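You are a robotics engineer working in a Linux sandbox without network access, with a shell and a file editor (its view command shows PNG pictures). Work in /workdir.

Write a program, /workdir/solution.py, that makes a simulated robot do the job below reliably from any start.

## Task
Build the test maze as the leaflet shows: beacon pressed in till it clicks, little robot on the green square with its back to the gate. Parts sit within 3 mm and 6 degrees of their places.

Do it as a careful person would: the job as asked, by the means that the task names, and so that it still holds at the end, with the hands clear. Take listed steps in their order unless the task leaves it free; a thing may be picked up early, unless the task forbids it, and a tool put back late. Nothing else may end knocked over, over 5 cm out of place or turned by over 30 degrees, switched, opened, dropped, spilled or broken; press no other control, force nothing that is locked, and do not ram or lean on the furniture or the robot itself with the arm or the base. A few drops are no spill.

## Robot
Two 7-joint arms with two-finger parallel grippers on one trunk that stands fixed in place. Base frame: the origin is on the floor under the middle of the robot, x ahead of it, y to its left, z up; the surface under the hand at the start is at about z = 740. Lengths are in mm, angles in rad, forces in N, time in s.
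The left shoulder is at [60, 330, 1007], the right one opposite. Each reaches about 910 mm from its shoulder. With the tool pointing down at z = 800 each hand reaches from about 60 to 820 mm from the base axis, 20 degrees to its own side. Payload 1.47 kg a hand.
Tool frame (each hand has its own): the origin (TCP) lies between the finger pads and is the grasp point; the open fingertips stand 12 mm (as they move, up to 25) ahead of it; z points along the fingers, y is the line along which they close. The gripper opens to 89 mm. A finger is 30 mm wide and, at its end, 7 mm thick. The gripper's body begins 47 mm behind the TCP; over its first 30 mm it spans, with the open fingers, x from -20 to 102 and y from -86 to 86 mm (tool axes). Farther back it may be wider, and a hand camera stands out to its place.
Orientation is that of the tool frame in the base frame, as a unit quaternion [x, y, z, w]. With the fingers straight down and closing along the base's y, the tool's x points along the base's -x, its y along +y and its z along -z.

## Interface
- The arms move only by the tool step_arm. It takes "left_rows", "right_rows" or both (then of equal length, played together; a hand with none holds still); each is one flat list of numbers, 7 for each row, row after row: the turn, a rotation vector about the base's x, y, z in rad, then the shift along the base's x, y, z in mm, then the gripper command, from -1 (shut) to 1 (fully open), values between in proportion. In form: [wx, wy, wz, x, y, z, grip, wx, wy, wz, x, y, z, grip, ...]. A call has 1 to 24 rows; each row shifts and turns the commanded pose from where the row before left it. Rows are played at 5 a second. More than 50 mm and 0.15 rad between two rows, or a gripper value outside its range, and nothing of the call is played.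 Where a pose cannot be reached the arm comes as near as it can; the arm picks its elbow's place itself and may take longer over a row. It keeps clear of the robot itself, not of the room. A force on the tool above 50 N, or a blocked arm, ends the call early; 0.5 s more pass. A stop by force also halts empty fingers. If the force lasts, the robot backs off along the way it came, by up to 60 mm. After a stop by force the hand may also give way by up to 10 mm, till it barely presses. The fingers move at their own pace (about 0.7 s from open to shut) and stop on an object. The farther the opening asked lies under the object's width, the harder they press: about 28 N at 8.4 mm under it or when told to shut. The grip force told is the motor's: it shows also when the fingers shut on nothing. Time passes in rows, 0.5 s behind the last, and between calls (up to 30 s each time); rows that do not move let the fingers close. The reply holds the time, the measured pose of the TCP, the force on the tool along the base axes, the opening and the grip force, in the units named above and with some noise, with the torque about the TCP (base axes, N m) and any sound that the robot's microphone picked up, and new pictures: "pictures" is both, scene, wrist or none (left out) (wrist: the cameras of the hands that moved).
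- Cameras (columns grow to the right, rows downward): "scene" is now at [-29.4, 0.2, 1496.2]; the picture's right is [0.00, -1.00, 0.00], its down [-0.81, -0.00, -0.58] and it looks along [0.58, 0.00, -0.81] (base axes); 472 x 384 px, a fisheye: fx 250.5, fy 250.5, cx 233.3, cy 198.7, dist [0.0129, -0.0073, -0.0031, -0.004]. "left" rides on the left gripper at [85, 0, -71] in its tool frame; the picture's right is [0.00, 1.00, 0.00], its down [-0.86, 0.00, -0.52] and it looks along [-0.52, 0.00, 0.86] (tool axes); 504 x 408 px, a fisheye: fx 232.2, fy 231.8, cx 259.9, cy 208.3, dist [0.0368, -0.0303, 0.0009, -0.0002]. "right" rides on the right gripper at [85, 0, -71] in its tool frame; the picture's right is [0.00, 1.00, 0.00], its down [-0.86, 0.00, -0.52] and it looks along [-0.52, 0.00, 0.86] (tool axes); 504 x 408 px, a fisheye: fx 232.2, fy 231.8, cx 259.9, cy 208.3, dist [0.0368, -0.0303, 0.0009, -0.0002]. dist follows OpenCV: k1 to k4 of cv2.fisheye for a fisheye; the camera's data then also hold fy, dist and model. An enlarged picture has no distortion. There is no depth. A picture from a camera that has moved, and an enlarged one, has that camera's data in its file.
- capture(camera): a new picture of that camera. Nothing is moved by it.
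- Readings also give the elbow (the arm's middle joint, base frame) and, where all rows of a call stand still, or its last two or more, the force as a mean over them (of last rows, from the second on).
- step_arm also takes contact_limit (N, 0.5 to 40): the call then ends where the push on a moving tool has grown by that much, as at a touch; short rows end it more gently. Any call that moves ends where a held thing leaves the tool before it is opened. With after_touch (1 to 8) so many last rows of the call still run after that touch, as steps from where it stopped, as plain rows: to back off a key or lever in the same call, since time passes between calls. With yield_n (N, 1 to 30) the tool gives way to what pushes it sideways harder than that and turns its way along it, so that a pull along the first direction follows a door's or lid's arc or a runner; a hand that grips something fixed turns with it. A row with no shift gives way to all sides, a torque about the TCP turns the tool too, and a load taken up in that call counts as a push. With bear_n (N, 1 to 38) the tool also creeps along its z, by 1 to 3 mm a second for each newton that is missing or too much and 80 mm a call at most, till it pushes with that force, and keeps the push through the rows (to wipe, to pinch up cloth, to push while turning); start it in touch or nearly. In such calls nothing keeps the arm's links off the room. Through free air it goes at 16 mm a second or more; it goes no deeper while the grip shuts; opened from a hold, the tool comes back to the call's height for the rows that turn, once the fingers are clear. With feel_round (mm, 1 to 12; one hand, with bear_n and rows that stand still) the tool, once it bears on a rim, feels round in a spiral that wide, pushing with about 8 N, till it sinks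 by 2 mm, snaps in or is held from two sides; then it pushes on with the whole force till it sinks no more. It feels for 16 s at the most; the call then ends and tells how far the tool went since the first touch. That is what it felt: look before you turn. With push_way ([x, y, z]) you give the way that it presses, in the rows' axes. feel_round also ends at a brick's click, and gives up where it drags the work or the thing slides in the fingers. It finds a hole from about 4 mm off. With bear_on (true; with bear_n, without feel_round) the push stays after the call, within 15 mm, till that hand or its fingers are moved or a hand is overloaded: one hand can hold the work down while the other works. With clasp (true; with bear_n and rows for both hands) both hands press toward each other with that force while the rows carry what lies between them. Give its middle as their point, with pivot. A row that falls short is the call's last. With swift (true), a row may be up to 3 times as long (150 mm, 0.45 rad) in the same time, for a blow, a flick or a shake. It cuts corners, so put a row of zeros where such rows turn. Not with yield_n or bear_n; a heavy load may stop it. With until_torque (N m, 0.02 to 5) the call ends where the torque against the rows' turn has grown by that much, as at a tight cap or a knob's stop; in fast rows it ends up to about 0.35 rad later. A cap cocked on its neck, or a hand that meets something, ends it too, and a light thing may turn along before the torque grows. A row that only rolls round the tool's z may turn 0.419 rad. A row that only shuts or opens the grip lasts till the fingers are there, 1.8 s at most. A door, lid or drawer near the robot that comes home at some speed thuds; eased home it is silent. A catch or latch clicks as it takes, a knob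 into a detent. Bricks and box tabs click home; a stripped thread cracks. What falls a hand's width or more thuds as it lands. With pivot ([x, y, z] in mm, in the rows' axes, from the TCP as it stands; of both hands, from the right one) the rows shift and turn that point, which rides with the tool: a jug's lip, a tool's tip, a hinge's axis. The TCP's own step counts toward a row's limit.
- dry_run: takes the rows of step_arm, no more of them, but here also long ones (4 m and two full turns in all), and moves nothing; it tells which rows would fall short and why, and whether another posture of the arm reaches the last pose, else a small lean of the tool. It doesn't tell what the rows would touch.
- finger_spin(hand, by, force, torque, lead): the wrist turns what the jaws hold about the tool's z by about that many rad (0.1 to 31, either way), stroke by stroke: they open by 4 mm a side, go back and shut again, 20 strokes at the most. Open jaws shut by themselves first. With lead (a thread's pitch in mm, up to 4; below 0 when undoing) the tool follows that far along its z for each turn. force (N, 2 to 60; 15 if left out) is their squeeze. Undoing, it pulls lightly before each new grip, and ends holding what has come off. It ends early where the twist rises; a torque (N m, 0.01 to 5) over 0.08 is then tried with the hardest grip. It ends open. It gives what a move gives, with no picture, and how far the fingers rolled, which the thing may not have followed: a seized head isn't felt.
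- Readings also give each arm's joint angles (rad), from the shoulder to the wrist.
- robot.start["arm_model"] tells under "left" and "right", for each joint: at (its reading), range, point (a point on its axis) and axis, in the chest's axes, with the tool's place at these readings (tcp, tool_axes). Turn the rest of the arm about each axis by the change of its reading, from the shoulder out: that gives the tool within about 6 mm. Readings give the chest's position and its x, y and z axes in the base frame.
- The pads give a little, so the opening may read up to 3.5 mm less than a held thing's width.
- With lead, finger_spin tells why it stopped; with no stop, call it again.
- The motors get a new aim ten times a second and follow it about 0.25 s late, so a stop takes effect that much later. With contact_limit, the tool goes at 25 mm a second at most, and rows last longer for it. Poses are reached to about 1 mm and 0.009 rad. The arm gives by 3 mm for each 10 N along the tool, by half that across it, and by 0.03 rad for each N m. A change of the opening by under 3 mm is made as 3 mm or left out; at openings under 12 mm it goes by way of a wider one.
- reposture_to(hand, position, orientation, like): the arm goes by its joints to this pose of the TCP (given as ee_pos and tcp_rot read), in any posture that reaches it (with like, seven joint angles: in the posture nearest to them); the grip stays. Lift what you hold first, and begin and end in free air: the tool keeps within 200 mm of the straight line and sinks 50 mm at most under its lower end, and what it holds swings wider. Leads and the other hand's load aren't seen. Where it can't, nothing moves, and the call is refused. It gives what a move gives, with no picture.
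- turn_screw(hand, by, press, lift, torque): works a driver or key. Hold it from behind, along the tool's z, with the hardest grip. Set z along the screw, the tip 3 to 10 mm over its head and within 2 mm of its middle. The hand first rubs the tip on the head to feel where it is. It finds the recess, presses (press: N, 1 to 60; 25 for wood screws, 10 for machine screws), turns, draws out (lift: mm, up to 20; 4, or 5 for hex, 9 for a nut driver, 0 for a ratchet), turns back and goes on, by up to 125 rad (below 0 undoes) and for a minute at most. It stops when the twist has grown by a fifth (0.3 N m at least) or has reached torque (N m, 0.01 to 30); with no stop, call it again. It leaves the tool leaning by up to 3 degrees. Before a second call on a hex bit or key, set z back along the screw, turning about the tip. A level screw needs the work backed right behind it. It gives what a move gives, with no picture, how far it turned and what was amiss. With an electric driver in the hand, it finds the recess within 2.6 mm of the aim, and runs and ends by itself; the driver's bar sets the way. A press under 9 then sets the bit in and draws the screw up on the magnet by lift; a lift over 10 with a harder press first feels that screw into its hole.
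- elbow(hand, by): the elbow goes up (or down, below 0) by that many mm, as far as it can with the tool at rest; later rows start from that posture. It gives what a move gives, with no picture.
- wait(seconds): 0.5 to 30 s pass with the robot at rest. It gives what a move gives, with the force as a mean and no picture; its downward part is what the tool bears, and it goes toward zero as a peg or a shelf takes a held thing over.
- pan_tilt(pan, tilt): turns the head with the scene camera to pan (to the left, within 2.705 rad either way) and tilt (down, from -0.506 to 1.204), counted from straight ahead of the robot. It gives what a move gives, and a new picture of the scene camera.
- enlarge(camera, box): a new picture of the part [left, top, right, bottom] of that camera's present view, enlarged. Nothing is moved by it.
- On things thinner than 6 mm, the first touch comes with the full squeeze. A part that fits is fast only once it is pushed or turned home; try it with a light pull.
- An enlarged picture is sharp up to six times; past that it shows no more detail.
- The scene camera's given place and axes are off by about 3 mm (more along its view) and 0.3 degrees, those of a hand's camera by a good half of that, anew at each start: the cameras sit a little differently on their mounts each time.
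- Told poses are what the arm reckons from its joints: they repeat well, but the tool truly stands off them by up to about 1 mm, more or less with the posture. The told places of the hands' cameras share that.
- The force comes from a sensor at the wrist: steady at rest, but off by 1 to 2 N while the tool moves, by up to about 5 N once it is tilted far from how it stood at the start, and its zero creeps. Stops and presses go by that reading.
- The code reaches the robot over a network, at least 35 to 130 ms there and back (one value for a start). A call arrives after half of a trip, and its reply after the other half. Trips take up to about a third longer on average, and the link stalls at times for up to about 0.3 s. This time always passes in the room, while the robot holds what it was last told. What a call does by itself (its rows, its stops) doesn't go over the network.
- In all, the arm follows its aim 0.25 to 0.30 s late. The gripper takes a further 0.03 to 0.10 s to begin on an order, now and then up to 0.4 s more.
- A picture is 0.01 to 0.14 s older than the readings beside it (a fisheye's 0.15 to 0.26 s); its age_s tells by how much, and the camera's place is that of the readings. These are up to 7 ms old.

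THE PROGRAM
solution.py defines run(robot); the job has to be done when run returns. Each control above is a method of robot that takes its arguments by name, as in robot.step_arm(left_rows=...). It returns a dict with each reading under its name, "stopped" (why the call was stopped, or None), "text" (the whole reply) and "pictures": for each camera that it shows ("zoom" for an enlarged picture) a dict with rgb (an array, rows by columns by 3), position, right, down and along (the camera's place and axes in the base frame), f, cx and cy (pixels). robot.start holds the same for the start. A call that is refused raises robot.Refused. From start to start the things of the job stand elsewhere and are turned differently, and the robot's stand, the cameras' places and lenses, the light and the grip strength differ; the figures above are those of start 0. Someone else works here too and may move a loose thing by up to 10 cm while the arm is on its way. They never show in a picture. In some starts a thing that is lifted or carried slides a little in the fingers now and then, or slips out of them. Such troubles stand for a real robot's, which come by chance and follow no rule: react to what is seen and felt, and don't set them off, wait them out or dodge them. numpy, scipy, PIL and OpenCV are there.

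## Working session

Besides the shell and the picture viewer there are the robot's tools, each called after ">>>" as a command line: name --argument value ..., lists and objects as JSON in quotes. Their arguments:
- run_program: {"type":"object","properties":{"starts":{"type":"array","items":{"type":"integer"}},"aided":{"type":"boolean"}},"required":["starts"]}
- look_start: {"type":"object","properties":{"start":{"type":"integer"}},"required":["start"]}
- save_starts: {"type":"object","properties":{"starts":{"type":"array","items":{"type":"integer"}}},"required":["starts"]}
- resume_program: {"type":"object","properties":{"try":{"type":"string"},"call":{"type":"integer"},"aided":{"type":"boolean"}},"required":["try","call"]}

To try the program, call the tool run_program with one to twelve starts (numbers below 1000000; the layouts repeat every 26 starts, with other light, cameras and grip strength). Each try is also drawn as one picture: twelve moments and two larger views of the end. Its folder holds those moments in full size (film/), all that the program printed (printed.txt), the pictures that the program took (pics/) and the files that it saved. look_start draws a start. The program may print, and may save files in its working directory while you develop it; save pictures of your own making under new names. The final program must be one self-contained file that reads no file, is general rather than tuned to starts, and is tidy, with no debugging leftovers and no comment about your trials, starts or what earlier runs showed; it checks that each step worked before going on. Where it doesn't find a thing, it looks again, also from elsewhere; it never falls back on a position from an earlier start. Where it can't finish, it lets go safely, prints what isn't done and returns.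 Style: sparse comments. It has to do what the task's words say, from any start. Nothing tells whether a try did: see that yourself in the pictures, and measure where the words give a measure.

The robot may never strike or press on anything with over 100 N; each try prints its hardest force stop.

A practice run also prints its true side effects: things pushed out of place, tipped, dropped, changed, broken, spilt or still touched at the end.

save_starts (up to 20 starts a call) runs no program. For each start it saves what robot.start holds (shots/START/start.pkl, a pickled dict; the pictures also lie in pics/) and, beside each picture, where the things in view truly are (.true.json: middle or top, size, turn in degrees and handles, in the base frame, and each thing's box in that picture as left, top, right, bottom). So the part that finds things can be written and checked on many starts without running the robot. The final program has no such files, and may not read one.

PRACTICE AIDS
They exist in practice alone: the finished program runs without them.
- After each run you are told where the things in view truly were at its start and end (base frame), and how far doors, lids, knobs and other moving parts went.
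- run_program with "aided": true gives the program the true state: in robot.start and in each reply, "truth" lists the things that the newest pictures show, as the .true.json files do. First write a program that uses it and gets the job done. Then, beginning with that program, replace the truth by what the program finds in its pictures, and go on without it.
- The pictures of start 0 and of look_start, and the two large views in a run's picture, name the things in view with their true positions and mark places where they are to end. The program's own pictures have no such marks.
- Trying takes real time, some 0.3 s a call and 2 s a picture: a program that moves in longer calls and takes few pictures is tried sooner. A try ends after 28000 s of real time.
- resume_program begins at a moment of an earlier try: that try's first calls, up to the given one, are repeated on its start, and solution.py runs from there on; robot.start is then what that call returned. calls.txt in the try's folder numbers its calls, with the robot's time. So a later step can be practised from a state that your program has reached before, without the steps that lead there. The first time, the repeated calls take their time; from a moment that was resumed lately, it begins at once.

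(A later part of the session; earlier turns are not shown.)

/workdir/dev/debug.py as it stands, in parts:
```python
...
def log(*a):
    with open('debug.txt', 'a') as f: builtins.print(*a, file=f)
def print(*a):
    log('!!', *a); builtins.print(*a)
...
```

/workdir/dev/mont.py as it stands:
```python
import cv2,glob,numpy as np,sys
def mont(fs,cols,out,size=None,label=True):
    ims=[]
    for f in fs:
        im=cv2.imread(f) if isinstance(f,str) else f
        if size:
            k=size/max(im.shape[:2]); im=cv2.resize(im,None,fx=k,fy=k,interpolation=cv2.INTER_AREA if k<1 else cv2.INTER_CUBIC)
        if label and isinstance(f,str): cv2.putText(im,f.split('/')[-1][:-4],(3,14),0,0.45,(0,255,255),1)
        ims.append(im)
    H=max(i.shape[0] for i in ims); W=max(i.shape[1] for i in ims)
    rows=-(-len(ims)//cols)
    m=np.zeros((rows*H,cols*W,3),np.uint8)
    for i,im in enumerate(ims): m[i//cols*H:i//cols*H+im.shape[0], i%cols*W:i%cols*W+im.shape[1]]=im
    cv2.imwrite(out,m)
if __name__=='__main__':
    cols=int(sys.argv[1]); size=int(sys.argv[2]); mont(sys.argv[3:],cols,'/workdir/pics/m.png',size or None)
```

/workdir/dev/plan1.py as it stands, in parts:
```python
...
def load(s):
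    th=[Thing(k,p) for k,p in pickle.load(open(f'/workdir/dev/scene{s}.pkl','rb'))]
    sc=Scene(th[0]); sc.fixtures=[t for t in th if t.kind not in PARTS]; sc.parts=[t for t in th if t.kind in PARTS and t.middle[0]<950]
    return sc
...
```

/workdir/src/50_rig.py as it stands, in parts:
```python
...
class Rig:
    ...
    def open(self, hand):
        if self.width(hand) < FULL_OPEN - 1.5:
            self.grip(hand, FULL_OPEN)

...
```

```bash
cd /workdir && cat dev/lib.py dev/debug.py dev/wrap.py dev/ed.py; for s in 52; do grep -v '^   \[k\|  board\|  descend\|  load\|  seen\|  carried\| aim \|  grip\|  release\|  fits' runs/024_start$s/debug.txt | cut -c1-260; done
```

```text
import glob,sys,json,pickle,time,os
sys.path.insert(0,'/workdir/dev')
exec(''.join(open(f).read() for f in sorted(glob.glob('/workdir/src/*.py'))))
from mont import mont
np.set_printoptions(precision=2,suppress=True,linewidth=170)
def loadpic(f):
    d=json.load(open(f[:-4]+'.json'))
    d={k:(np.array(v) if isinstance(v,list) else v) for k,v in d.items()}
    d['rgb']=cv2.imread(f)[:,:,::-1].copy()
    return d
def asview(p,gain=(1.12,1,0.95)):
    R=Rotation.from_matrix(np.array([p['right'],p['down'],p['along']]).T).as_matrix()
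    return View((p['rgb']/255*np.array(gain)).astype(np.float32),frame(p['position'],R),p['f'],(p['cx'],p['cy']))
def draw(view,things,k=1,gamma=0.8,others=(),col=(0,255,0)):
    im=np.clip(view.image**gamma*255,0,255).astype(np.uint8)[:,:,::-1]
    im=cv2.resize(im,None,fx=k,fy=k,interpolation=cv2.INTER_CUBIC if k>1 else cv2.INTER_AREA).copy()
    for t in things:
        e=t.shape.edges[outline(t.shape.edges,apply(inverse(t.pose),view.eye[None]))[0]]
        e=e[in_sight(t.shape,t.pose,e[:,:3],view,others)]
        for u,v in (view.project(apply(t.pose,e[:,:3]))+0.5)*k-0.5:
            cv2.circle(im,(int(round(u*8)),int(round(v*8))),8 if k>=1.5 else 4,col,-1,cv2.LINE_AA,3)
    return im
def truthpose(t):
    kind={'maze post':'post','maze wall':'wall','green gate':'gate','little robot':'robot'}.get(t['name'],t['name'])
    return kind,np.array(t['centre']),t['yaw'],t['tilt']
class Replay:
    """Plays a logged run back; raises StopIteration-like error at divergence."""
    class Refused(Exception): pass
    class Diverged(BaseException): pass
    def __init__(s,d,strict=True):
        s.d=d; s.log=pickle.load(open(d+'/log.pkl','rb')); s.i=0; s.strict=strict
        nums=sorted({int(os.path.basename(f).split('_')[0]) for f in glob.glob(d+'/pics/*.png')})
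        s.num=dict(zip([i for i,l in enumerate(s.log) if isinstance(l[2],dict) and l[2]['pictures']],nums))
        s.start=s.reply(0)
    def reply(s,i):
        r=s.log[i][2]
        if isinstance(r,str): raise s.Refused(r)
        r=dict(r); r['pictures']={c:dict(p,rgb=cv2.imread(f'{s.d}/pics/{s.num[i]:03d}_{c}.png')[:,:,::-1].copy()) for c,p in r['pictures'].items()}
        return r
    def __getattr__(s,name):
        def f(**kw):
            s.i+=1
            if s.i>=len(s.log) or s.log[s.i][0]!=name: raise s.Diverged(f'call {s.i}: {name}')
            return s.reply(s.i)
        return f
def truth_of(layout):
    out={}
    for f in glob.glob(f'/workdir/shots/{layout}/pics/*.true.json'):
        d=json.load(open(f)); d=d if isinstance(d,list) else d.get('things',d)
        for t in d: out[(t['name'],tuple(t['centre']))]=t
    return list(out.values())
def survey_views(d):
    R=Replay(d); rig=Rig(R); out={'scene':[],'left':[],'right':[]}; done=set()
    while R.i+1<len(R.log):
        name,kw,_=R.log[R.i+1]
        if name=='enlarge':
            cam=kw['camera']
            if cam in HANDS and cam not in done: rig.calibrate(cam); done.add(cam); continue
            out[cam].append(rig.look(cam,np.zeros((1,3))))
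        elif name=='pan_tilt': rig.aim_head(0,0)
        else: rig.call(name,**kw)
    s=int(d.split('start')[1])%26
    ph=[t for t in truth_of(s) if 'holder' in t['name']][0]; c=ph['centre']
    B=frame((c[0]+15,c[1]-300,755) if ph['name']=='post holder' else (c[0],c[1]+300,755))
    return out,B,s
SURVEYS=['/workdir/runs/010_start0']+sorted(glob.glob('/workdir/runs/011_*'))
def stored(s):
    L,B=pickle.load(open(f'/workdir/dev/sv{s}.pkl','rb')); ms=[]
    for im,pose,f,c,valid,hands in L:
        m=View(im.astype(np.float32),pose,f,c,valid.astype(np.float32)); m.hand=[Hand(h,88.8) for h in hands]; ms.append(m)
    return ms,B
PAL=np.array([(200,200,200),(0,0,255),(0,200,0),(0,255,255),(0,128,255),(255,80,0),(30,70,120)],np.float32)
def classes(v):
    e=np.maximum(v.evidence()[...,:DARK],0); return np.clip(e@PAL,0,255).astype(np.uint8)
class Kept:
    def __init__(s,d):
        s.d=d if d.startswith('/') else glob.glob('/workdir/runs/'+d+'*')[0]; s.items=pickle.load(open(s.d+'/kept.pkl','rb')); s.R=Replay(s.d)
    def view(s,k,j=0):
        tag,pose,f,c=s.items[k-1]['views'][j]; call,cam,gain,tool,width=tag
        v=View(s.R.reply(call)['pictures']['zoom']['rgb']*(gain/np.float32(255)),pose,f,c)
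        v.hand=[Hand(tool,width)] if tool is not None else []; v.tool=tool; v.width=width
        return v
    def things(s,k,key='world'):
        out=[]
        for kind,pose,goal in s.items[k-1][key] or []:
            t=Thing(kind,pose); t.goal=goal; t.quality=.7; out.append(t)
        return out
    def scene(s,k):
        th=s.things(k); sc=Scene(th[0]); sc.fixtures=[t for t in th if t.kind not in PARTS]; sc.parts=[t for t in th if t.kind in PARTS]
        return sc
def bgr(v,g=0.8): return np.clip(v.image**g*255,0,255).astype(np.uint8)[:,:,::-1].copy()
def log(*a): pass
def keep(*a,**k): pass
def replay_survey(d):
    """The five survey mosaics of a run, with the job."""
    global keep
    got=[]
    def keep(name,views,*a,**k): got.append(views)
    job=Job(Replay('/workdir/runs/'+d)); job.survey(job.find_board()); return job,got[0]


np.set_printoptions(precision=2, suppress=True, linewidth=200)
KEPT = []
MOST_SETBACKS = 5
import builtins
def log(*a):
    with open('debug.txt', 'a') as f: builtins.print(*a, file=f)
def print(*a):
    log('!!', *a); builtins.print(*a)
_look = Rig.look
def _tagged(self, camera, points):
    view = _look(self, camera, points)
    view.tag = (CALLS[0], camera, self.gains[camera].copy(), self.tool(camera) if camera in HANDS else None, self.width(camera) if camera in HANDS else None)
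    return view
Rig.look = _tagged
CALLS = [0]
def keep(name, views, scene=None, extra=(), before=(), world=None, draw=True, **more):
    things = (scene.things() if scene else []) + list(extra)
    flat = lambda ts: [(t.kind, t.pose, t.goal) for t in ts]
    KEPT.append(dict(name=name, views=[(getattr(v, 'tag', None), v.pose, v.focal, v.centre) for v in views], extra=flat(extra), before=flat(before),
                     world=flat((world or scene).things()) if (world or scene) else None, call=CALLS[0], **more))
    if not draw: return
    for j, view in enumerate(views):
        im = np.clip(view.image ** 0.7 * 255, 0, 255).astype(np.uint8)[:, :, ::-1].copy()
        for t in things:
            e = t.shape.edges[outline(t.shape.edges, apply(inverse(t.pose), view.eye[None]))[0]]
            e = e[in_sight(t.shape, t.pose, e[:, :3], view, [o for o in things if o is not t])]
            for u, v in view.project(apply(t.pose, e[:, :3])):
                cv2.circle(im, (int(round(u * 8)), int(round(v * 8))), 6, (0, 255, 0), -1, cv2.LINE_AA, 3)
        cv2.imwrite('k%03d_%s%s.jpg' % (len(KEPT), name, j or ''), im)
    log('   [k%03d %s c%d]' % (len(KEPT), name, CALLS[0]))


_run = run
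def run(robot):
    import pickle, time
    calls = []
    class Logged:
        start = robot.start
        Refused = robot.Refused
        def __getattr__(self, name):
            def f(**kw):
                CALLS[0] = len(calls)
                try:
                    r = getattr(robot, name)(**kw)
                except robot.Refused as e:
                    calls.append((name, kw, str(e))); raise
                calls.append((name, kw, slim(r)))
                for line in r['text'].split('\n'):
                    if name != 'enlarge' and 'every row' not in line and not line.startswith(('clock', 'left', 'right', 'chest', 'head')) and 'as was asked' not in line:
                        log('      >>', line[:150])
                return r
            return f
    def slim(r):
        r = dict(r)
        r['pictures'] = {c: {k: v for k, v in p.items() if k != 'rgb'} for c, p in (r.get('pictures') or {}).items()}
        return r
    calls.append(('start', {}, slim(robot.start)))
    t = time.time(); c = time.process_time()
    try:
        _run(Logged())
    except Exception:
        import traceback; print(traceback.format_exc())
    finally:
        pickle.dump(calls, open('log.pkl', 'wb'))
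        pickle.dump(KEPT, open('kept.pkl', 'wb'))
        print('real %.0f cpu %.0f calls %d clock %.0f' % (time.time() - t, time.process_time() - c, len(calls), [l[2] for l in calls if isinstance(l[2], dict) and 'clock' in l[2]][-1]['clock']))
def sub(p,*pairs):
    p='/workdir/src/'+p if not p.startswith('/') else p
    s=open(p).read()
    for a,b in pairs:
        assert s.count(a)==1,(p,a,s.count(a))
        s=s.replace(a,b)
    open(p,'w').write(s)
def between(p,a,b,new):
    p='/workdir/src/'+p if not p.startswith('/') else p
    s=open(p).read(); i=s.index(a); j=s.index(b,i) if b else len(s)
    open(p,'w').write(s[:i]+new+s[j:])
survey [616.68  -1.   754.05] ['board', 'leaflet', 'wall holder', 'post holder'] [('gate at [464, -305, 757]', 0, 0.75), ('robot at [531, 497, 765]', 0, 0.73), ('beacon at [436, 415, 751]', 90, 0.73), ('wall at [481, -212, 757]', 0, 0.76), ('wall at [698, -239
MOVE post at [563, 419, 762] 0 [('left', 16, 0, 0.2)] 29.4
 seat 9 [ 0.14 -0.07  0.38] [-0.1 -0.2  0.6] True
 placed post [0.24 0.1  0.49] 0.6 0.3 0.94 0.94
MOVE post at [638, 398, 762] 0 [('left', 16, 0, 0.2)] 90.9
 seat 9 [-0.42  0.18 -0.78] [-0.3 -1.3  0.3] True
 placed post [0.27 0.12 0.5 ] 0.6 0.1 0.96 0.96
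MOVE post at [440, 302, 762] 0 [('left', 16, 0, 0.3)] 130.2
 seat 9 [-0.23 -0.23  7.59] [-0.1 -0.1 -0.4] True
      >> the left tool went since the first touch: [-1.8, 1.0, 0.3]
      >> stopped in row 2 (left hand): it sank and bears again, or is held from two sides; the commanded pose is now the measured one
 felt [-0.6   0.23 -0.09]
 placed post [0.06 0.01 0.62] 0.6 0.2 0.98 0.98
MOVE post at [746, 237, 762] 0 [('left', 16, 0, 0.3)] 179.4
 seat 9 [-0.15 -0.19  6.98] [-0.5  0.3  0.1] True
      >> the left tool went since the first touch: [-2.0, 0.7, 0.6]
      >> stopped in row 2 (left hand): it sank and bears again, or is held from two sides; the commanded pose is now the measured one
 felt [-0.23  0.21  0.07]
 placed post [ 0.11 -0.05  0.44] 0.5 0.1 0.92 0.92
MOVE post at [413, 236, 762] 0 [('right', 16, 0, 0.3)] 225.1
 seat 9 [ 0.18 -0.14  0.29] [0.3 0.8 1.3] True
 placed post [ 0.2  -0.39  0.66] 0.8 0.2 0.87 0.87
MOVE post at [707, 224, 763] 0 [('left', 16, 0, 0.5)] 273.5
 seat 9 [ 0.12  0.13 -0.23] [-0.2  0.4  0.4] True
 placed post [ 0.2  -0.07  0.56] 0.6 0.4 0.89 0.89
MOVE beacon at [435, 416, 751] 90 [('left', 24, 0, 5.8)] 316.7
MOVE beacon at [436, 416, 750] 90 [('left', 24, 0, 6.9)] 329.2
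 seat 9 [ 1.04 -0.92  9.43] [ 0.1 -0.5  0. ] True
      >> the left tool went since the first touch: [-0.6, -2.9, -8.8]
      >> stopped in row 2 (left hand): it sank and bears again, or is held from two sides; the commanded pose is now the measured one
 felt [ 0.16 -4.99  1.29]
 placed beacon [ 0.05 -0.27  0.72] 0.7 1.0 0.87 0.85
 placed beacon [-0.24  0.1   0.87] 0.9 0.8 0.90 0.87
 press [ 8.97 -3.54  0.87] [-8.8  2.1 35.2] 0
!! The hand could not rise.
 placed post [0.11 0.13 0.12] 0.2 0.1 0.79 0.79
 placed post [0.16 0.16 0.07] 0.2 0.1 0.84 0.84
 placed post [-0.21  0.27  0.41] 0.5 0.6 0.85 0.82
 placed post [-0.46  0.21  0.55] 0.8 0.2 0.89 0.88
 placed post [-0.08  0.    0.37] 0.4 0.2 0.84 0.84
 placed post [-0.19  0.25  0.24] 0.4 0.4 0.89 0.89
 placed beacon [1.29 0.58 0.79] 0.9 2.0 0.76 0.86
 placed beacon [-0.3   0.21  0.72] 0.7 0.9 0.87 0.88
 press [ 9.06 -3.24  0.54] [-8.6  2.2 35.7] 0
!! The hand could not rise.
 placed post [0.06 0.11 0.19] 0.2 0.2 0.79 0.79
 placed post [0.15 0.17 0.11] 0.3 0.1 0.85 0.85
 placed post [-0.26  0.32  0.49] 0.6 0.7 0.85 0.82
 placed post [-0.5   0.25  0.59] 0.8 0.2 0.90 0.89
 placed post [-0.05 -0.01  0.35] 0.4 0.2 0.86 0.86
 placed post [-0.16  0.23  0.25] 0.4 0.5 0.88 0.88
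 placed beacon [1.31 0.56 0.75] 0.9 2.0 0.76 0.86
MOVE wall at [481, -212, 757] 0 [('right', 10, 0, 0.6)] 426.4
 dip 0 -1 [-0.11 -0.19 -5.65] 0.31542699973321836 [ 0.4 -0.6  0.2]
 seat 8 [0.28 0.28 0.06] [ 0.  -0.7  1.1] True
 placed wall [0.68 0.21 0.32] 0.6 0.7 0.97 0.94
MOVE wall at [389, -220, 757] 0 [('left', 10, 0, 0.3)] 481.2
 dip 0 1 [-0.99  0.22 -4.55] 0.25187309825188037 [ 0.3 -0.4 -0.5]
 seat 8 [ 0.28 -0.49 -0.36] [ 0.2 -0.4  0. ] True
 placed wall [ 0.27 -1.08  0.6 ] 1.1 0.8 0.96 0.98
MOVE wall at [698, -239, 762] 11 [('right', 10, 0, 2.0)] 538.2
 dip 0 -1 [ 1.3  -0.1  -4.39] 0.3888203398405177 [ 0.1 -0.7  0.1]
 seat 8 [ 1.05 -0.52 -0.13] [-0.4 -0.3  0.6] True
 placed wall [ 0.32 -0.31 -0.12] 0.6 0.6 0.95 0.93
MOVE wall at [376, -326, 757] 0 [('right', 10, 0, 1.3)] 601.6
 dip 0 1 [-1.01  1.71  1.47] 0.07106592922498291 [ 0.1 -0.8  0.1]
 dip 1.5 1 [-0.8   2.2  -0.99] 0.10474750104440052 [ 0.5 -0.6 -0.1]
 dip -1.5 1 [-1.74  0.4  -0.76] 0.13938704660417758 [ 0.4 -0.9  0.2]
 dip 0 1 [-1.66  0.18 -0.56] 0.28030782834357376 [ 0.6 -0.7  0.1]
!! The wall does not go in.
!! Something is in the way of the wall.
!! Something is in the way of the wall.
!! Something is in the way of the wall.
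!! Something is in the way of the wall.
!! Something is in the way of the wall.
  by joints
!! Not in place: 3 x wall, 1 x robot, 1 x gate.
!! The beacon was not heard to click.
!! real 713 cpu 69 calls 483 clock 781
```

```bash
cd /workdir && sed -n 310,330p src/70_job.py; cat src/20_shapes.py | sed -n 100,299p
```

```text
            if short > 0.1:
                rig.shift(hand, way_up(tool))
            offset = (inverse(tool) @ rig.tool(hand))[:3, 3]
            rig.grip(hand, max(move.width - 10, 0))
            log('  grip', rig.width(hand), rig.force(hand))
            if not move.width - 4 < rig.width(hand) < move.width + 2:
                raise Trouble(f'the grasp of the {part} failed')
        except Trouble:
            part.misses.append(tool)
            rig.grip(hand, move.width + 2 * gap)
            raise
        self.doubt |= self.scene.on_board(part)
        self.scene.parts.remove(part)
        self.load = move
        move.grasp = move.grasp @ frame(offset * (1, 0, 1))
        self.rise(hand, 6)
        return True

    def come_near(self, hand, tool):
        """Lowers the open hand toward a pose as far as it stays well clear of everything."""
        boxes, halves = hand_boxes(FULL_OPEN)
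def post_solids(x=0.0, y=0.0, peg=True):
    solids = [block(span(4.5, x), span(4.5, y), (0, 35), GREY, RED)]
    for a, b in itertools.product((-1, 1), repeat=2):
        wide = (x + 2.4 * a, x + 8 * a), (y + 2.4 * b, y + 8 * b)
        narrow = (x + 3.5 * a, x + 8 * a), (y + 3.5 * b, y + 8 * b)
        solids.append(Solid(ring(*wide, 0) + ring(*wide, 34.8) + ring(*narrow, HEIGHT), GREY))
    if peg:
        solids.append(Solid(ring(span(5), span(5), 0) + ring(span(5), span(5), -8.5)
                            + ring(span(3.5), span(3.5), -PEG), GREY))
    return solids


def wall_shape(side, top):
    solids = [block(span(33.4), span(5), (0, HEIGHT), side, top)]
    for a in (-1, 1):
        solids.append(Solid(ring((33.4 * a, 37 * a), span(2), 35.4) + ring((33.4 * a, 37 * a), span(2), 3)
                            + ring((33.4 * a, 35.5 * a), span(1), 0), side))
    return Shape(solids, [(span(33.4), span(5), (0, HEIGHT)), (span(37), span(2), (0, HEIGHT))])


def beacon_shape():
    return Shape([lathe([(12, 0), (12, 46.8), (11.3, 47.5)], YELLOW),
                  lathe([(9.4, 47.5), (9.4, 55.3), (7.2, 60.2), (3.7, 62.2)], ORANGE, sides=20),
                  lathe([(4.8, 0), (4.8, -7.3), (3, -9.8)], DARK, sides=12)],
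                 [(span(12), span(12), (0, 47.5)), (span(9), span(9), (47.5, 62)), (span(5), span(5), (-PEG, 0))])


def robot_shape():
    plate = [(x, y * s) for x, y in ((-25.5, 16), (13.7, 16), (25.5, 8)) for s in (-1, 1)]
    solids = [block((-21.5, 8.2), span(11.8), (5, 51.2), BLUE), prism(plate, (3.4, 5), BLUE),
              block((-19.7, -8.2), span(4), (51.2, 52), GREY),
              prism([(-8.2, -10.3), (-8.2, 10.3), (6.4, 0)], (51.2, 52), GREY)]
    for s in (-1, 1):
        solids.append(lathe([(11, -2.3), (11, 2.3)], DARK, frame((-8.5, 19.7 * s, 11)) @ turn(X, 90), 16))
        solids.append(block(span(3, 17.5), span(2.3, 6.6 * s), (5, 9), DARK))
    return Shape(solids, [((-21.7, 8.3), span(12), (0, 52)), (span(11, -8.5), span(22.5), (0, 22)),
                          (span(25.5), span(16), (0, 9))])


def node(row, column):
    """A grid point in the board's frame; rows count from the gate's side, columns from the left."""
    return np.array([(row - 1.5) * PITCH, (2 - column) * PITCH, 0])


def slot(a, b):
    return frame((node(*a) + node(*b)) / 2) @ turn(Z, 90 * (a[0] == b[0]))


NODES = list(itertools.product(range(4), range(5)))
HOLES = [n for n in NODES if 0 < n[0] < 3 and 0 < n[1] < 4]
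LINKS = [(a, b) for a in NODES for b in ((a[0] + 1, a[1]), (a[0], a[1] + 1)) if b in NODES]
INNER = [link for link in LINKS if link[0] in HOLES or link[1] in HOLES]
GATEWAY = ((0, 0), (0, 1))
START, SOCKET = node(0.5, 0.5), node(2.5, 0.5)


def board_shape():
    solids = [block(span(144), span(186), (-SLAB, 0), DARK)]
    extents = [(span(144), span(186), (-SLAB, 0))]
    for s in (-1, 1):
        extents += [(span(11), (186 * s, 206 * s), (-SLAB, 3 - SLAB)), (span(5), span(5, 196 * s), (-SLAB, 6 - SLAB))]
        solids.append(block(*extents[-2], PLAIN))
    for n in NODES:
        x, y, _ = node(*n)
        if n in HOLES:
            solids.append(block(span(5.3, x), span(5.3, y), (0, 0.02), DARK))
        else:
            solids += post_solids(x, y, peg=False)
            extents.append((span(8, x), span(8, y), (0, HEIGHT)))
    for a, b in LINKS:
        if (a, b) not in INNER + [GATEWAY]:
            x, y, _ = slot(a, b)[:3, 3]
            halves = (5, 33.4) if a[0] == b[0] else (33.4, 5)
            extents.append((span(halves[0], x), span(halves[1], y), (0, HEIGHT)))
            solids.append(block(*extents[-1], GREY, RED))
    for (x, y, _), half, z, colour in ((START, 31, 0.02, GREEN), (SOCKET, 31, 0.02, YELLOW),
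                                       (SOCKET, 15, 0.06, DARK), (SOCKET, 5.3, 0.1, DARK)):
        solids.append(block(span(half, x), span(half, y), (z - 0.02, z), colour))
    return Shape(solids, extents, spacing=4.0)


def leaflet_shape():
    """A sheet on a wedge; z runs up the sheet. Only its margin has a sure colour, which ends at its edge."""
    shape = Shape([Solid([(x, y, z) for x, z in ((0, 0), (0, 297), (4, -2), (133, 74)) for y in span(210)], GREY)],
                  [((0, 133), span(210), (-3, 297))], spacing=4.0)
    _, y, z, facing = shape.spots[:, :4].T
    sides, foot = shape.spots[(facing < -0.99) & (abs(y) > 202)], shape.spots[(facing < -0.99) & (z < 8)]
    beyond = np.vstack([sides, foot]) * (1, 1, 1, 1, 1, 1, -1, 1)
    beyond[:len(sides), 1] += 8 * np.sign(sides[:, 1])
    beyond[len(sides):, 2] -= 8
    shape.spots = np.vstack([sides, foot, beyond])
    shape.edges = shape.edges[shape.edges[:, 0] < 0.1]
    return shape


def plain_shape(extent, colour, spacing, extents=None):
    return Shape([block(*extent, colour)], extents or [extent], spacing)


SHAPES = {
    'post': Shape(post_solids(), [(span(8), span(8), (0, HEIGHT)), (span(5), span(5), (-PEG, 0))]),
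    'wall': wall_shape(GREY, RED),
    'gate': wall_shape(GREEN, GREEN),
    'beacon': beacon_shape(),
    'robot': robot_shape(),
    'board': board_shape(),
    'post holder': plain_shape((span(100), span(50), (0, 16)), WOOD, 6),
    'wall holder': plain_shape((span(139), span(44), (0, 8)), WOOD, 6,
                               [(span(139), span(44), (0, 8)), (span(133), span(30), (0, 14))]),
    'leaflet': leaflet_shape(),
}
PARTS = {'post': 6, 'wall': 6, 'gate': 1, 'beacon': 1, 'robot': 1}
SYMMETRY = {'post': 4, 'wall': 2, 'gate': 2, 'beacon': 180, 'robot': 1}


def twins(kind, pose):
    """The poses in which a part looks the same."""
    return pose @ turn(Z, np.arange(SYMMETRY[kind]) * 360 / SYMMETRY[kind])


def nearest_twin(kind, pose, other):
    poses = twins(kind, pose)
    return poses[norm(difference(poses, other)[1]).argmin()]


def misfit(kind, pose, place):
    """How far a part is from a place, in mm and in degrees."""
    pose, middle = nearest_twin(kind, pose, place), SHAPES[kind].middle[None]
    return norm(apply(pose, middle) - apply(place, middle))[0], np.degrees(norm(difference(pose, place)[1]))


class Thing:
    def __init__(self, kind, pose, shape=None):
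        self.kind, self.pose, self.shape = kind, pose, shape or SHAPES[kind]
        self.goal, self.misses = None, []
        self.score, self.quality = 0.0, 0.0

    @property
    def middle(self):
        return apply(self.pose, self.shape.middle[None])[0]

    def __str__(self):
        return f'{self.kind} at {self.middle.round().astype(int).tolist()}'


def boxes_in(things):
    if not things:
        return np.zeros((0, 4, 4)), np.zeros((0, 3))
    return (np.concatenate([t.pose @ t.shape.boxes for t in things]),
            np.concatenate([t.shape.halves for t in things]))


def clearance(boxes, halves, others, cap=10.0, sweep=(0, 0, 0)):
    """The gap, up to cap, between each set of boxes and some things, all along a straight sweep."""
    least = np.full(len(boxes), cap)
    if not len(boxes):
        return least
    fixed, sizes = boxes_in(others)
    halves, sweep = np.broadcast_to(halves, boxes.shape[:-2] + (3,)), np.broadcast_to(sweep, (len(boxes), 3))
    extent, fixed_extent = ((abs(b[..., :3, :3]) @ h[..., None])[..., 0] for b, h in ((boxes, halves), (fixed, sizes)))
    low = boxes[..., :3, 3] - extent - cap + np.minimum(sweep, 0)[:, None]
    high = boxes[..., :3, 3] + extent + cap + np.maximum(sweep, 0)[:, None]
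    fixed_low, fixed_high = fixed[:, :3, 3] - fixed_extent, fixed[:, :3, 3] + fixed_extent
    for j in np.flatnonzero(((low.min((0, 1)) < fixed_high) & (high.max((0, 1)) > fixed_low)).all(1)):
        n, k = np.nonzero(((low < fixed_high[j]) & (high > fixed_low[j])).all(2) & (least > -6)[:, None])
        A, way = inverse(fixed[j]) @ boxes[n, k], sweep[n] @ fixed[j, :3, :3]
        gaps = separation(A, halves[n, k], sizes[j], way, np.eye(3))
        close = gaps < cap
        n, k, A, way = n[close], k[close], A[close], way[close]
        own = np.swapaxes(A[:, :3, :3], 1, 2)
        edges = np.concatenate([np.broadcast_to(np.eye(3), own.shape), unit(way)[:, None]], 1)
        axes = np.concatenate([own, np.cross(own[:, :, None], edges[:, None]).reshape(-1, 12, 3)], 1)
        np.minimum.at(least, n, np.maximum(gaps[close], separation(A, halves[n, k], sizes[j], way, axes)))
    return least


def separation(boxes, halves, size, sweep, axes):
    """The widest gap along any of the axes between swept boxes and a box about the origin."""
    usable, axes = norm(axes) > 0.05, unit(axes)
    reach = (abs(axes @ boxes[:, :3, :3]) @ halves[..., None])[..., 0] + abs(axes) @ size
    apart, way = (axes @ boxes[:, :3, 3:])[..., 0], (axes @ sweep[..., None])[..., 0]
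    return np.where(usable, np.maximum(apart + np.minimum(way, 0), -apart - np.maximum(way, 0)) - reach, -1e9).max(1)


def part_clearance(kind, poses, others, **options):
    return clearance(poses[:, None] @ SHAPES[kind].boxes, SHAPES[kind].halves, others, **options)


def distance(points, things):
    """How far each point is from the nearest of some things."""
    least = np.full(points.shape[:-1], 1e4)
    for box, half in zip(*boxes_in(things)):
        least = np.minimum(least, norm(np.maximum(abs((points - box[:3, 3]) @ box[:3, :3]) - half, 0)))
    return least


def bottoms(boxes, halves):
    return boxes[..., 2, 3] - (abs(boxes[..., 2, :3]) * halves).sum(-1)
```

```bash
cd /workdir && for s in 53 55 56 57; do echo == $s; grep -n -A6 -B3 'press\|MOVE beacon' runs/024_start$s/debug.txt | grep -v '   \[k\|  board\|  load\|  seen\|  carried\| aim \|  grip\|  release\|  fits' | cut -c1-200; done
```

```text
== 53
175- placed post [ 0.36 -0.35  1.05] 1.2 0.2 0.91 0.90
176:MOVE beacon at [558, 203, 750] 90 [('left', 72, 0, 7.0), ('left', 24, 0, 2.6)] 296.9
179-  descend False [0.01 0.21 0.13]
182-  descend False [-0.4  -0.07  0.19]
--
193-  descend True [0.77 0.97 4.39]
196:MOVE beacon at [526, 452, 750] 90 [('left', 24, 0, 2.7)] 342.8
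199:MOVE beacon at [526, 452, 750] 90 [('left', 24, 0, 2.9)] 349.0
202-  descend False [-0.22  0.39 -0.42]
205-  descend False [ 1.14  0.17 -0.46]
--
228- placed beacon [-0.04 -0.1   1.55] 1.6 0.7 0.76 0.76
229-  descend False [-0.07 -0.1  -0.08]
230: press [ 9.53 -3.1   0.92] [-7.2  2.2 35.1] 0
231-!! The hand could not rise.
233- placed post [-0.19 -0.11  0.13] 0.2 0.2 0.78 0.78
234- placed post [0.24 0.03 0.16] 0.3 0.4 0.79 0.80
235- placed post [-0.09  0.29  0.67] 0.7 0.7 0.81 0.81
236- placed post [-0.33  0.29  0.8 ] 0.9 0.3 0.82 0.82
--
243- placed beacon [-0.02  0.15  1.32] 1.3 0.7 0.80 0.79
244-  descend False [-0.21 -0.25  0.13]
245-      >> heard: snap
246: press [ 4.59 -1.95  0.07] [-16.8   5.1  36.9] 1
247-!! The hand could not rise.
249- placed post [-0.16 -0.11 -0.  ] 0.1 0.3 0.76 0.77
250- placed post [0.26 0.05 0.12] 0.3 0.4 0.82 0.82
251- placed post [-0.11  0.29  0.79] 0.9 0.5 0.81 0.81
252- placed post [-0.28  0.28  0.81] 0.9 0.3 0.83 0.83
== 55
210- placed post [ 0.42 -0.1   0.68] 0.8 0.2 0.88 0.88
211:MOVE beacon at [501, 109, 751] 90 [('right', 24, 0, 6.6), ('right', 24, 0, 7.1)] 380.9
214-  descend False [-0.36  0.37 -0.64]
217-  descend False [ 0.11 -0.1  -1.1 ]
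--
228- placed post [-0.43 -0.09  0.53] 0.7 0.3 0.89 0.89
229- placed post [0.08 0.05 0.29] 0.3 0.3 0.76 0.77
231:MOVE beacon at [500, 108, 751] 90 [('right', 24, 0, 4.4), ('right', 24, 0, 4.8)] 422.6
234-  descend False [0.04 0.29 0.2 ]
237-  descend False [-0.64  0.34 -0.23]
--
248-  descend True [0.42 0.78 3.49]
251:MOVE beacon at [626, -450, 750] 90 [('right', 24, 0, 5.0)] 473.4
254-  descend False [0.56 0.26 0.82]
257-  descend False [1.86 0.33 0.62]
--
284- placed beacon [-0.58  0.03  0.71] 1.0 0.2 0.77 0.77
285:!! The beacon cannot be pressed.
287- placed post [0.04 0.1  0.24] 0.3 0.5 0.79 0.79
288- placed post [-0.2  -0.22  0.27] 0.4 0.4 0.80 0.80
289- placed post [ 0.07 -0.19  0.17] 0.2 0.3 0.82 0.82
290- placed post [-0.11  0.09  0.84] 0.9 0.2 0.82 0.81
291- placed post [-0.35 -0.06  0.76] 0.8 0.2 0.85 0.85
292- placed post [ 0.21 -0.11  0.45] 0.5 0.3 0.75 0.75
293- placed beacon [1.03 0.35 0.96] 1.0 1.9 0.73 0.81
295:!! The beacon cannot be pressed.
297- placed post [-0.04  0.11  0.29] 0.3 0.4 0.78 0.79
298- placed post [-0.39 -0.07  0.1 ] 0.4 0.2 0.83 0.83
299- placed post [-0.   -0.19  0.06] 0.2 0.3 0.82 0.82
300- placed post [-0.23  0.09  0.71] 0.7 0.4 0.80 0.80
301- placed post [-0.53 -0.05  0.68] 0.8 0.2 0.88 0.88
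== 56
189- placed post [-0.12 -0.15  0.84] 0.9 0.4 0.94 0.93
190:MOVE beacon at [779, 51, 751] 90 [('left', 72, 0, 9.5), ('left', 24, 0, 3.5)] 359.1
193-  descend False [ 0.    0.38 -0.93]
196-  descend False [-0.1   0.36 -0.6 ]
--
207-  descend True [ 1.36 -0.13  3.39]
210:MOVE beacon at [355, -172, 751] 90 [('left', 24, 0, 3.4)] 404.3
213-  descend False [ 0.01 -0.38  0.68]
216:MOVE beacon at [355, -172, 750] 90 [('left', 24, 0, 3.6)] 416.4
219-  descend False [-0.72 -0.59 -0.41]
222-  descend False [-0.73 -0.46  0.22]
--
251- placed beacon [ 0.13 -0.12  1.21] 1.3 0.7 0.79 0.79
252-  descend False [-0.11 -0.21 -0.21]
253: press [ 8.89 -3.51  0.94] [-6.6  2.7 35.2] 0
254-!! The hand could not rise.
256- placed post [ 0.12 -0.08  0.34] 0.4 0.2 0.75 0.75
257- placed post [ 0.25 -0.1   0.18] 0.3 0.5 0.83 0.83
258- placed post [-0.37 -0.04  0.9 ] 1.0 0.1 0.79 0.80
259- placed post [-0.06  0.41  0.86] 1.0 0.3 0.81 0.82
--
266- placed beacon [-0.23  0.15  0.9 ] 0.9 0.8 0.79 0.79
267-  descend False [0.31 0.04 0.15]
268: press [ 9.51 -4.36  1.05] [-6.9  2.5 34.7] 0
269-!! The hand could not rise.
271- placed post [ 0.3  -0.03  0.23] 0.3 0.3 0.76 0.76
272- placed post [ 0.24 -0.11  0.11] 0.3 0.6 0.82 0.82
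273- placed post [-0.24 -0.1   0.76] 0.8 0.2 0.79 0.81
274- placed post [-0.04  0.38  0.84] 1.0 0.3 0.82 0.82
== 57
235- placed post [0.25 0.01 0.58] 0.6 0.3 0.96 0.96
236:MOVE beacon at [419, 148, 751] 90 [('left', 24, 0, 5.7)] 439.7
239-  descend False [ 0.27  0.07 -0.04]
242-  descend False [-0.04 -0.1  -0.17]
--
265- placed beacon [-0.15 -0.14  0.73] 0.8 0.6 0.81 0.81
266-  descend False [-0.02  0.18  0.05]
267: press [ 9.08 -2.92  0.67] [-7.6  2.5 35.2] 0
268-!! The hand could not rise.
270- placed post [ 0.2  -0.26  0.17] 0.3 0.2 0.76 0.76
271- placed post [ 0.16 -0.35  0.22] 0.4 0.2 0.83 0.84
272- placed post [-0.37 -0.12  0.62] 0.7 0.4 0.79 0.79
273- placed post [-0.32 -0.11  0.75] 0.8 0.4 0.81 0.82
--
280- placed beacon [-0.29 -0.04  0.89] 0.9 0.8 0.75 0.76
281-  descend False [-0.24 -0.36  0.05]
282: press [ 9.66 -3.66  1.45] [-9.4  3.3 35.9] 0
283-!! The hand could not rise.
285- placed post [ 0.15 -0.25  0.1 ] 0.3 0.2 0.77 0.77
286- placed post [ 0.19 -0.34  0.2 ] 0.4 0.2 0.81 0.81
287- placed post [-0.36 -0.18  0.46] 0.6 0.5 0.76 0.76
288- placed post [-0.33 -0.07  0.81] 0.9 0.5 0.82 0.84
```

```bash
cd /workdir && ls runs; cat > /tmp/a.py <<'E'
import pickle,glob,numpy as np
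np.set_printoptions(precision=2,suppress=True,linewidth=200)
for f in sorted(glob.glob('/workdir/runs/*/log.pkl')):
    L=pickle.load(open(f,'rb'))
    for i,(n,kw,r) in enumerate(L):
        if isinstance(r,dict) and 'snap' in str(r.get('heard')):
            print('==',f,i)
            for j in range(max(1,i-2),min(len(L),i+2)):
                n,kw,r=L[j]
                if not isinstance(r,dict) or n=='enlarge': continue
                h='left' if 'left_rows' in kw else 'right'
                rows=np.array(kw.get(h+'_rows',[0]*7)).reshape(-1,7)
                print(j,n,{k:v for k,v in kw.items() if 'rows' not in k},len(rows),rows[:,3:6].sum(0),rows[-1,6].round(2),'->',np.array(r[h+'_ee_pos']),np.array(r[h+'_wrist_force']),r.get('stopped'),r.get('heard'))
E
python3 /tmp/a.py | cut -c1-330
```

```text
002_start1
003_start0
004_start0
005_start0
006_start0
007_start10
007_start2
007_start4
007_start5
007_start6
007_start8
008_start0
008_start1
008_start3
008_start7
008_start9
009_start0
010_start0
011_start27
011_start28
011_start29
011_start30
011_start31
011_start32
011_start33
011_start34
011_start35
011_start36
011_start37
011_start38
012_start0
013_start0
014_start0
015_start0
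016_start0
017_start0
018_start0
019_start0
019_start1
019_start3
020_start0
021_start0
022_start0
023_start1
024_start52
024_start53
024_start54
024_start55
024_start56
024_start57Traceback (most recent call last):
  File "/tmp/a.py", line 5, in <module>
    for i,(n,kw,r) in enumerate(L):
          ^^^^^^^^
ValueError: too many values to unpack (expected 3)
```

```bash
cd /workdir && sed -i 's/    for i,(n,kw,r) in enumerate(L):/    if len(L[0])!=3: continue\n    for i,(n,kw,r) in enumerate(L):/' /tmp/a.py && python3 /tmp/a.py | cut -c1-330; grep -l snap runs/*/printed.txt runs/*/debug.txt 2>/dev/null
```

```text
== /workdir/runs/019_start0/log.pkl 545
543 step_arm {} 3 [0. 0. 0.] -1.0 -> [699.5 126.1 868.2] [-0.8  0.7 -1. ] None None
544 step_arm {'contact_limit': 8.0} 5 [  0.    -0.   -19.39] -1.0 -> [699.4 126.2 848.7] [-1.   1.3 -0.9] None None
545 step_arm {'contact_limit': 38} 16 [  0.   0. -24.] -1.0 -> [702.3 124.9 840.7] [-5.5  2.  18.4] None snap
546 step_arm {} 4 [-0.04 -0.07 27.44] -1.0 -> [699.7 126.3 851.8] [-1.   0.7 -0.6] None None
== /workdir/runs/019_start1/log.pkl 244
243 step_arm {} 2 [ 0.36  0.18 -0.09] -0.69 -> [678.8 125.3 810.9] [-0.6  0.7 -0.6] None None
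244 step_arm {'contact_limit': 32.0} 14 [  0.     0.   -26.67] -0.69 -> [681.9 125.8 795.1] [-3.3  3.2 14.3] None snap
245 step_arm {} 3 [0. 0. 0.] -0.24 -> [682.  125.8 795.2] [-0.7  0.6 -0.2] None None
== /workdir/runs/024_start53/log.pkl 288
286 step_arm {'contact_limit': 18} 12 [  0.    -0.   -16.05] -1.0 -> [702.8 124.7 841.5] [ 0.8 -0.5 12.2] None None
287 step_arm {} 4 [ 2.69 -0.95 10.77] -1.0 -> [703.3 124.7 842.9] [ 0.1 -0.3  2.6] None None
288 step_arm {'bear_n': 36} 8 [0. 0. 0.] -1.0 -> [704.7 123.7 840.8] [-16.8   5.1  36.9] None snap
289 step_arm {} 4 [-0.17 -0.3  27.7 ] -1.0 -> [702.2 124.8 841.6] [ 0.4 -0.8  1.1] None None
runs/019_start0/debug.txt
runs/019_start1/debug.txt
runs/024_start53/debug.txt
```

```bash
cd /workdir && awk '/MOVE wall at \[376/,0' runs/024_start52/debug.txt | cut -c1-200 | head -120
```

```text
MOVE wall at [376, -326, 757] 0 [('right', 10, 0, 1.3)] 601.6
   [k109 inspect c380]
  seen [ 0.06  0.   -0.08] [ 0.01 -0.02  0.34] 0.89
  descend False [ 0.08 -0.6   0.31]
   [k111 inspect c382]
  seen [-0.12 -0.44 -0.12] [ 0.03 -0.04  0.46] 0.89
  descend False [0.08 0.05 1.05]
  grip 9.9 [ 0.8 -0.3  0.7]
  carried None 2.0271018067527664 [-0.45  0.15  0.63 -0.01 -0.48  0.05  0.28]
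  fits [(0.9, 0.96), (1.1, 0.87), (1.1, 0.87), (1.2, 0.87), (1.1, 0.87), (1.7, 0.78)]
  load [-0.47 -0.03 -0.46] [-0.01 -0.33  0.07] 0.96
   [k112 load c392]
  board [-0.02  0.44 -1.37] [ 0.05 -0.02  0.06] 0.85 0.85
   [k113 aim c392]
 aim [  0.15   0.79 -42.17] [ 0.37 -0.02  0.14]
  descend False [-0.83  0.2   3.85]
  fits [(0.1, 0.93), (4.2, 0.77), (0.4, 0.85), (2.2, 0.81), (2.3, 0.78), (2.2, 0.8)]
  load [ 0.01 -0.03 -0.03] [ 0.04 -0.08  0.  ] 0.93
   [k114 load c397]
  board [-0.08 -0.09  0.02] [-0.08  0.02  0.03] 0.84 0.84
   [k115 aim c397]
 aim [ 0.54 -0.17 -1.7 ] [ 0.23 -0.03 -0.15]
  fits [(0.2, 0.86), (0.3, 0.76), (10.7, 0.53), (0.9, 0.76), (0.5, 0.79), (10.7, 0.54)]
  load [-0.04  0.03 -0.08] [-0.04 -0.09 -0.01] 0.86
   [k116 load c401]
 dip 0 1 [-1.01  1.71  1.47] 0.07106592922498291 [ 0.1 -0.8  0.1]
  fits [(0.1, 0.85), (0.5, 0.79), (0.7, 0.79), (0.1, 0.77), (2.1, 0.74), (8.5, 0.59)]
  load [ 0.02 -0.02 -0.03] [-0.02 -0.01  0.04] 0.85
   [k117 load c404]
  board [0.19 0.02 0.14] [-0.04  0.   -0.02] 0.85 0.85
   [k118 aim c404]
 aim [ 0.52 -1.46  1.99] [-0.44  0.11 -0.19]
  fits [(0.1, 0.85), (0.4, 0.78), (0.6, 0.78), (2.6, 0.72), (4.5, 0.71), (1.4, 0.75)]
  load [ 0.02 -0.01 -0.03] [ 0.05 -0.   -0.02] 0.85
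   [k119 load c408]
 dip 1.5 1 [-0.8   2.2  -0.99] 0.10474750104440052 [ 0.5 -0.6 -0.1]
  fits [(0.1, 0.85), (0.3, 0.76), (0.5, 0.77), (0.1, 0.77), (0.5, 0.77), (8.1, 0.57)]
  load [ 0.04 -0.01 -0.01] [0.02 0.03 0.01] 0.85
   [k120 load c411]
  board [ 0.04 -0.01 -0.15] [ 0.02 -0.03 -0.13] 0.83 0.83
   [k121 aim c411]
 aim [ 0.13 -2.31  1.72] [-0.21 -0.08 -0.19]
  fits [(0.0, 0.87), (0.3, 0.79), (0.2, 0.77), (6.0, 0.63), (5.9, 0.64), (6.1, 0.62)]
  load [ 0.02  0.   -0.01] [-0.01  0.02  0.  ] 0.87
   [k122 load c414]
  board [-0.18 -0.07 -0.11] [ 0.01 -0.02  0.16] 0.85 0.85
   [k123 aim c414]
 aim [ 0.17  0.03 -0.13] [-0.01 -0.01  0.16]
  fits [(0.1, 0.93), (0.1, 0.85), (0.3, 0.84), (0.2, 0.84), (2.6, 0.75), (0.1, 0.84)]
  load [ 0.02  0.02 -0.01] [ 0.    0.01 -0.02] 0.93
   [k124 load c418]
 dip -1.5 1 [-1.74  0.4  -0.76] 0.13938704660417758 [ 0.4 -0.9  0.2]
  fits [(0.1, 0.86), (0.3, 0.79), (0.4, 0.79), (1.8, 0.75), (7.0, 0.61), (0.1, 0.78)]
  load [ 0.03 -0.02 -0.01] [-0.    0.02  0.03] 0.86
   [k125 load c421]
  board [ 0.29  0.44 -0.09] [-0.02  0.02 -0.14] 0.84 0.84
   [k126 aim c421]
 aim [1.09 0.35 1.82] [-0.27 -0.05 -0.32]
  fits [(0.0, 0.86), (0.2, 0.78), (2.6, 0.68), (0.0, 0.76), (0.9, 0.75), (2.6, 0.69)]
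  load [ 0.    0.   -0.02] [ 0.01 -0.   -0.01] 0.86
   [k127 load c425]
 dip 0 1 [-1.66  0.18 -0.56] 0.28030782834357376 [ 0.6 -0.7  0.1]
!! The wall does not go in.
  carried None 3.059600174769804 [-0.56  0.39  0.67 -0.03 -0.47  0.12  0.37]
   [k129 inspect c430]
  fits [(0.1, 0.77), (2.5, 0.75), (2.2, 0.75), (2.8, 0.75), (4.0, 0.66), (2.2, 0.76)]
  load [-0.08 -0.01  0.02] [ 0.05 -0.03 -0.02] 0.77
   [k130 load c431]
  descend False [-2.01 -0.07  4.66]
!! Something is in the way of the wall.
  carried None 3.205127057055005 [-0.32  0.14  0.51 -0.02 -0.43  0.07  0.23]
   [k132 inspect c437]
  fits [(0.2, 0.86), (1.0, 0.75), (0.5, 0.78), (1.4, 0.73), (0.2, 0.78), (0.6, 0.78)]
  load [0.13 0.01 0.08] [ 0.03 -0.   -0.01] 0.86
   [k133 load c438]
  descend False [-2.95  0.22  4.5 ]
!! Something is in the way of the wall.
  carried None 3.176673254275423 [-0.13 -0.01  0.14  0.   -0.    0.01  0.  ]
   [k135 inspect c445]
  fits [(0.3, 0.76), (3.8, 0.71), (2.2, 0.72), (2.4, 0.74), (4.7, 0.69), (2.2, 0.72)]
  load [-0.14  0.07 -0.09] [-0.13  0.06 -0.03] 0.76
   [k136 load c446]
  descend False [-3.49  0.23  5.46]
!! Something is in the way of the wall.
  carried None 3.437465980778109 [ 0.03 -0.01 -0.03  0.    0.01  0.01 -0.01]
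   [k138 inspect c453]
  fits [(0.3, 0.84), (6.7, 0.66), (5.6, 0.68), (3.0, 0.65), (5.9, 0.67), (4.1, 0.71)]
  load [0.02 0.11 0.02] [-0.18  0.1  -0.01] 0.84
   [k139 load c454]
  descend False [-3.56  0.11  5.84]
!! Something is in the way of the wall.
  carried None 3.714841026484703 [-0.05 -0.01  0.05  0.01 -0.04 -0.    0.03]
   [k141 inspect c461]
  fits [(0.2, 0.75), (3.5, 0.74), (2.7, 0.75), (6.0, 0.69), (5.3, 0.72), (2.0, 0.72)]
  load [-0.05 -0.06  0.03] [ 0.09 -0.07 -0.02] 0.75
   [k142 load c462]
  descend False [-3.66 -1.98  5.99]
!! Something is in the way of the wall.
  carried None 215.3571178228619 [-0.47 -0.23  0.09  0.29  0.07 -0.14  0.55]
  by joints
   [k144 inspect c470]
  fits [(0.3, 0.71), (2.6, 0.66), (6.5, 0.63), (4.3, 0.7), (5.4, 0.68), (7.2, 0.63)]
  load [-0.1  -0.12 -0.03] [ 0.17 -0.13  0.04] 0.71
   [k145 load c471]
  descend False [-0.11 -0.05  0.1 ]
  fits [(0.2, 0.9), (0.7, 0.8), (0.4, 0.81), (0.3, 0.82), (1.0, 0.78), (0.8, 0.83)]
  load [ 0.08 -0.04  0.06] [ 0.11 -0.05  0.04] 0.90
   [k146 load c474]
  descend True [0.17 0.39 5.56]
  release 5.0 20.1
   [k148 inspect c480]
!! Not in place: 3 x wall, 1 x robot, 1 x gate.
!! The beacon was not heard to click.
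!! real 713 cpu 69 calls 483 clock 781
```

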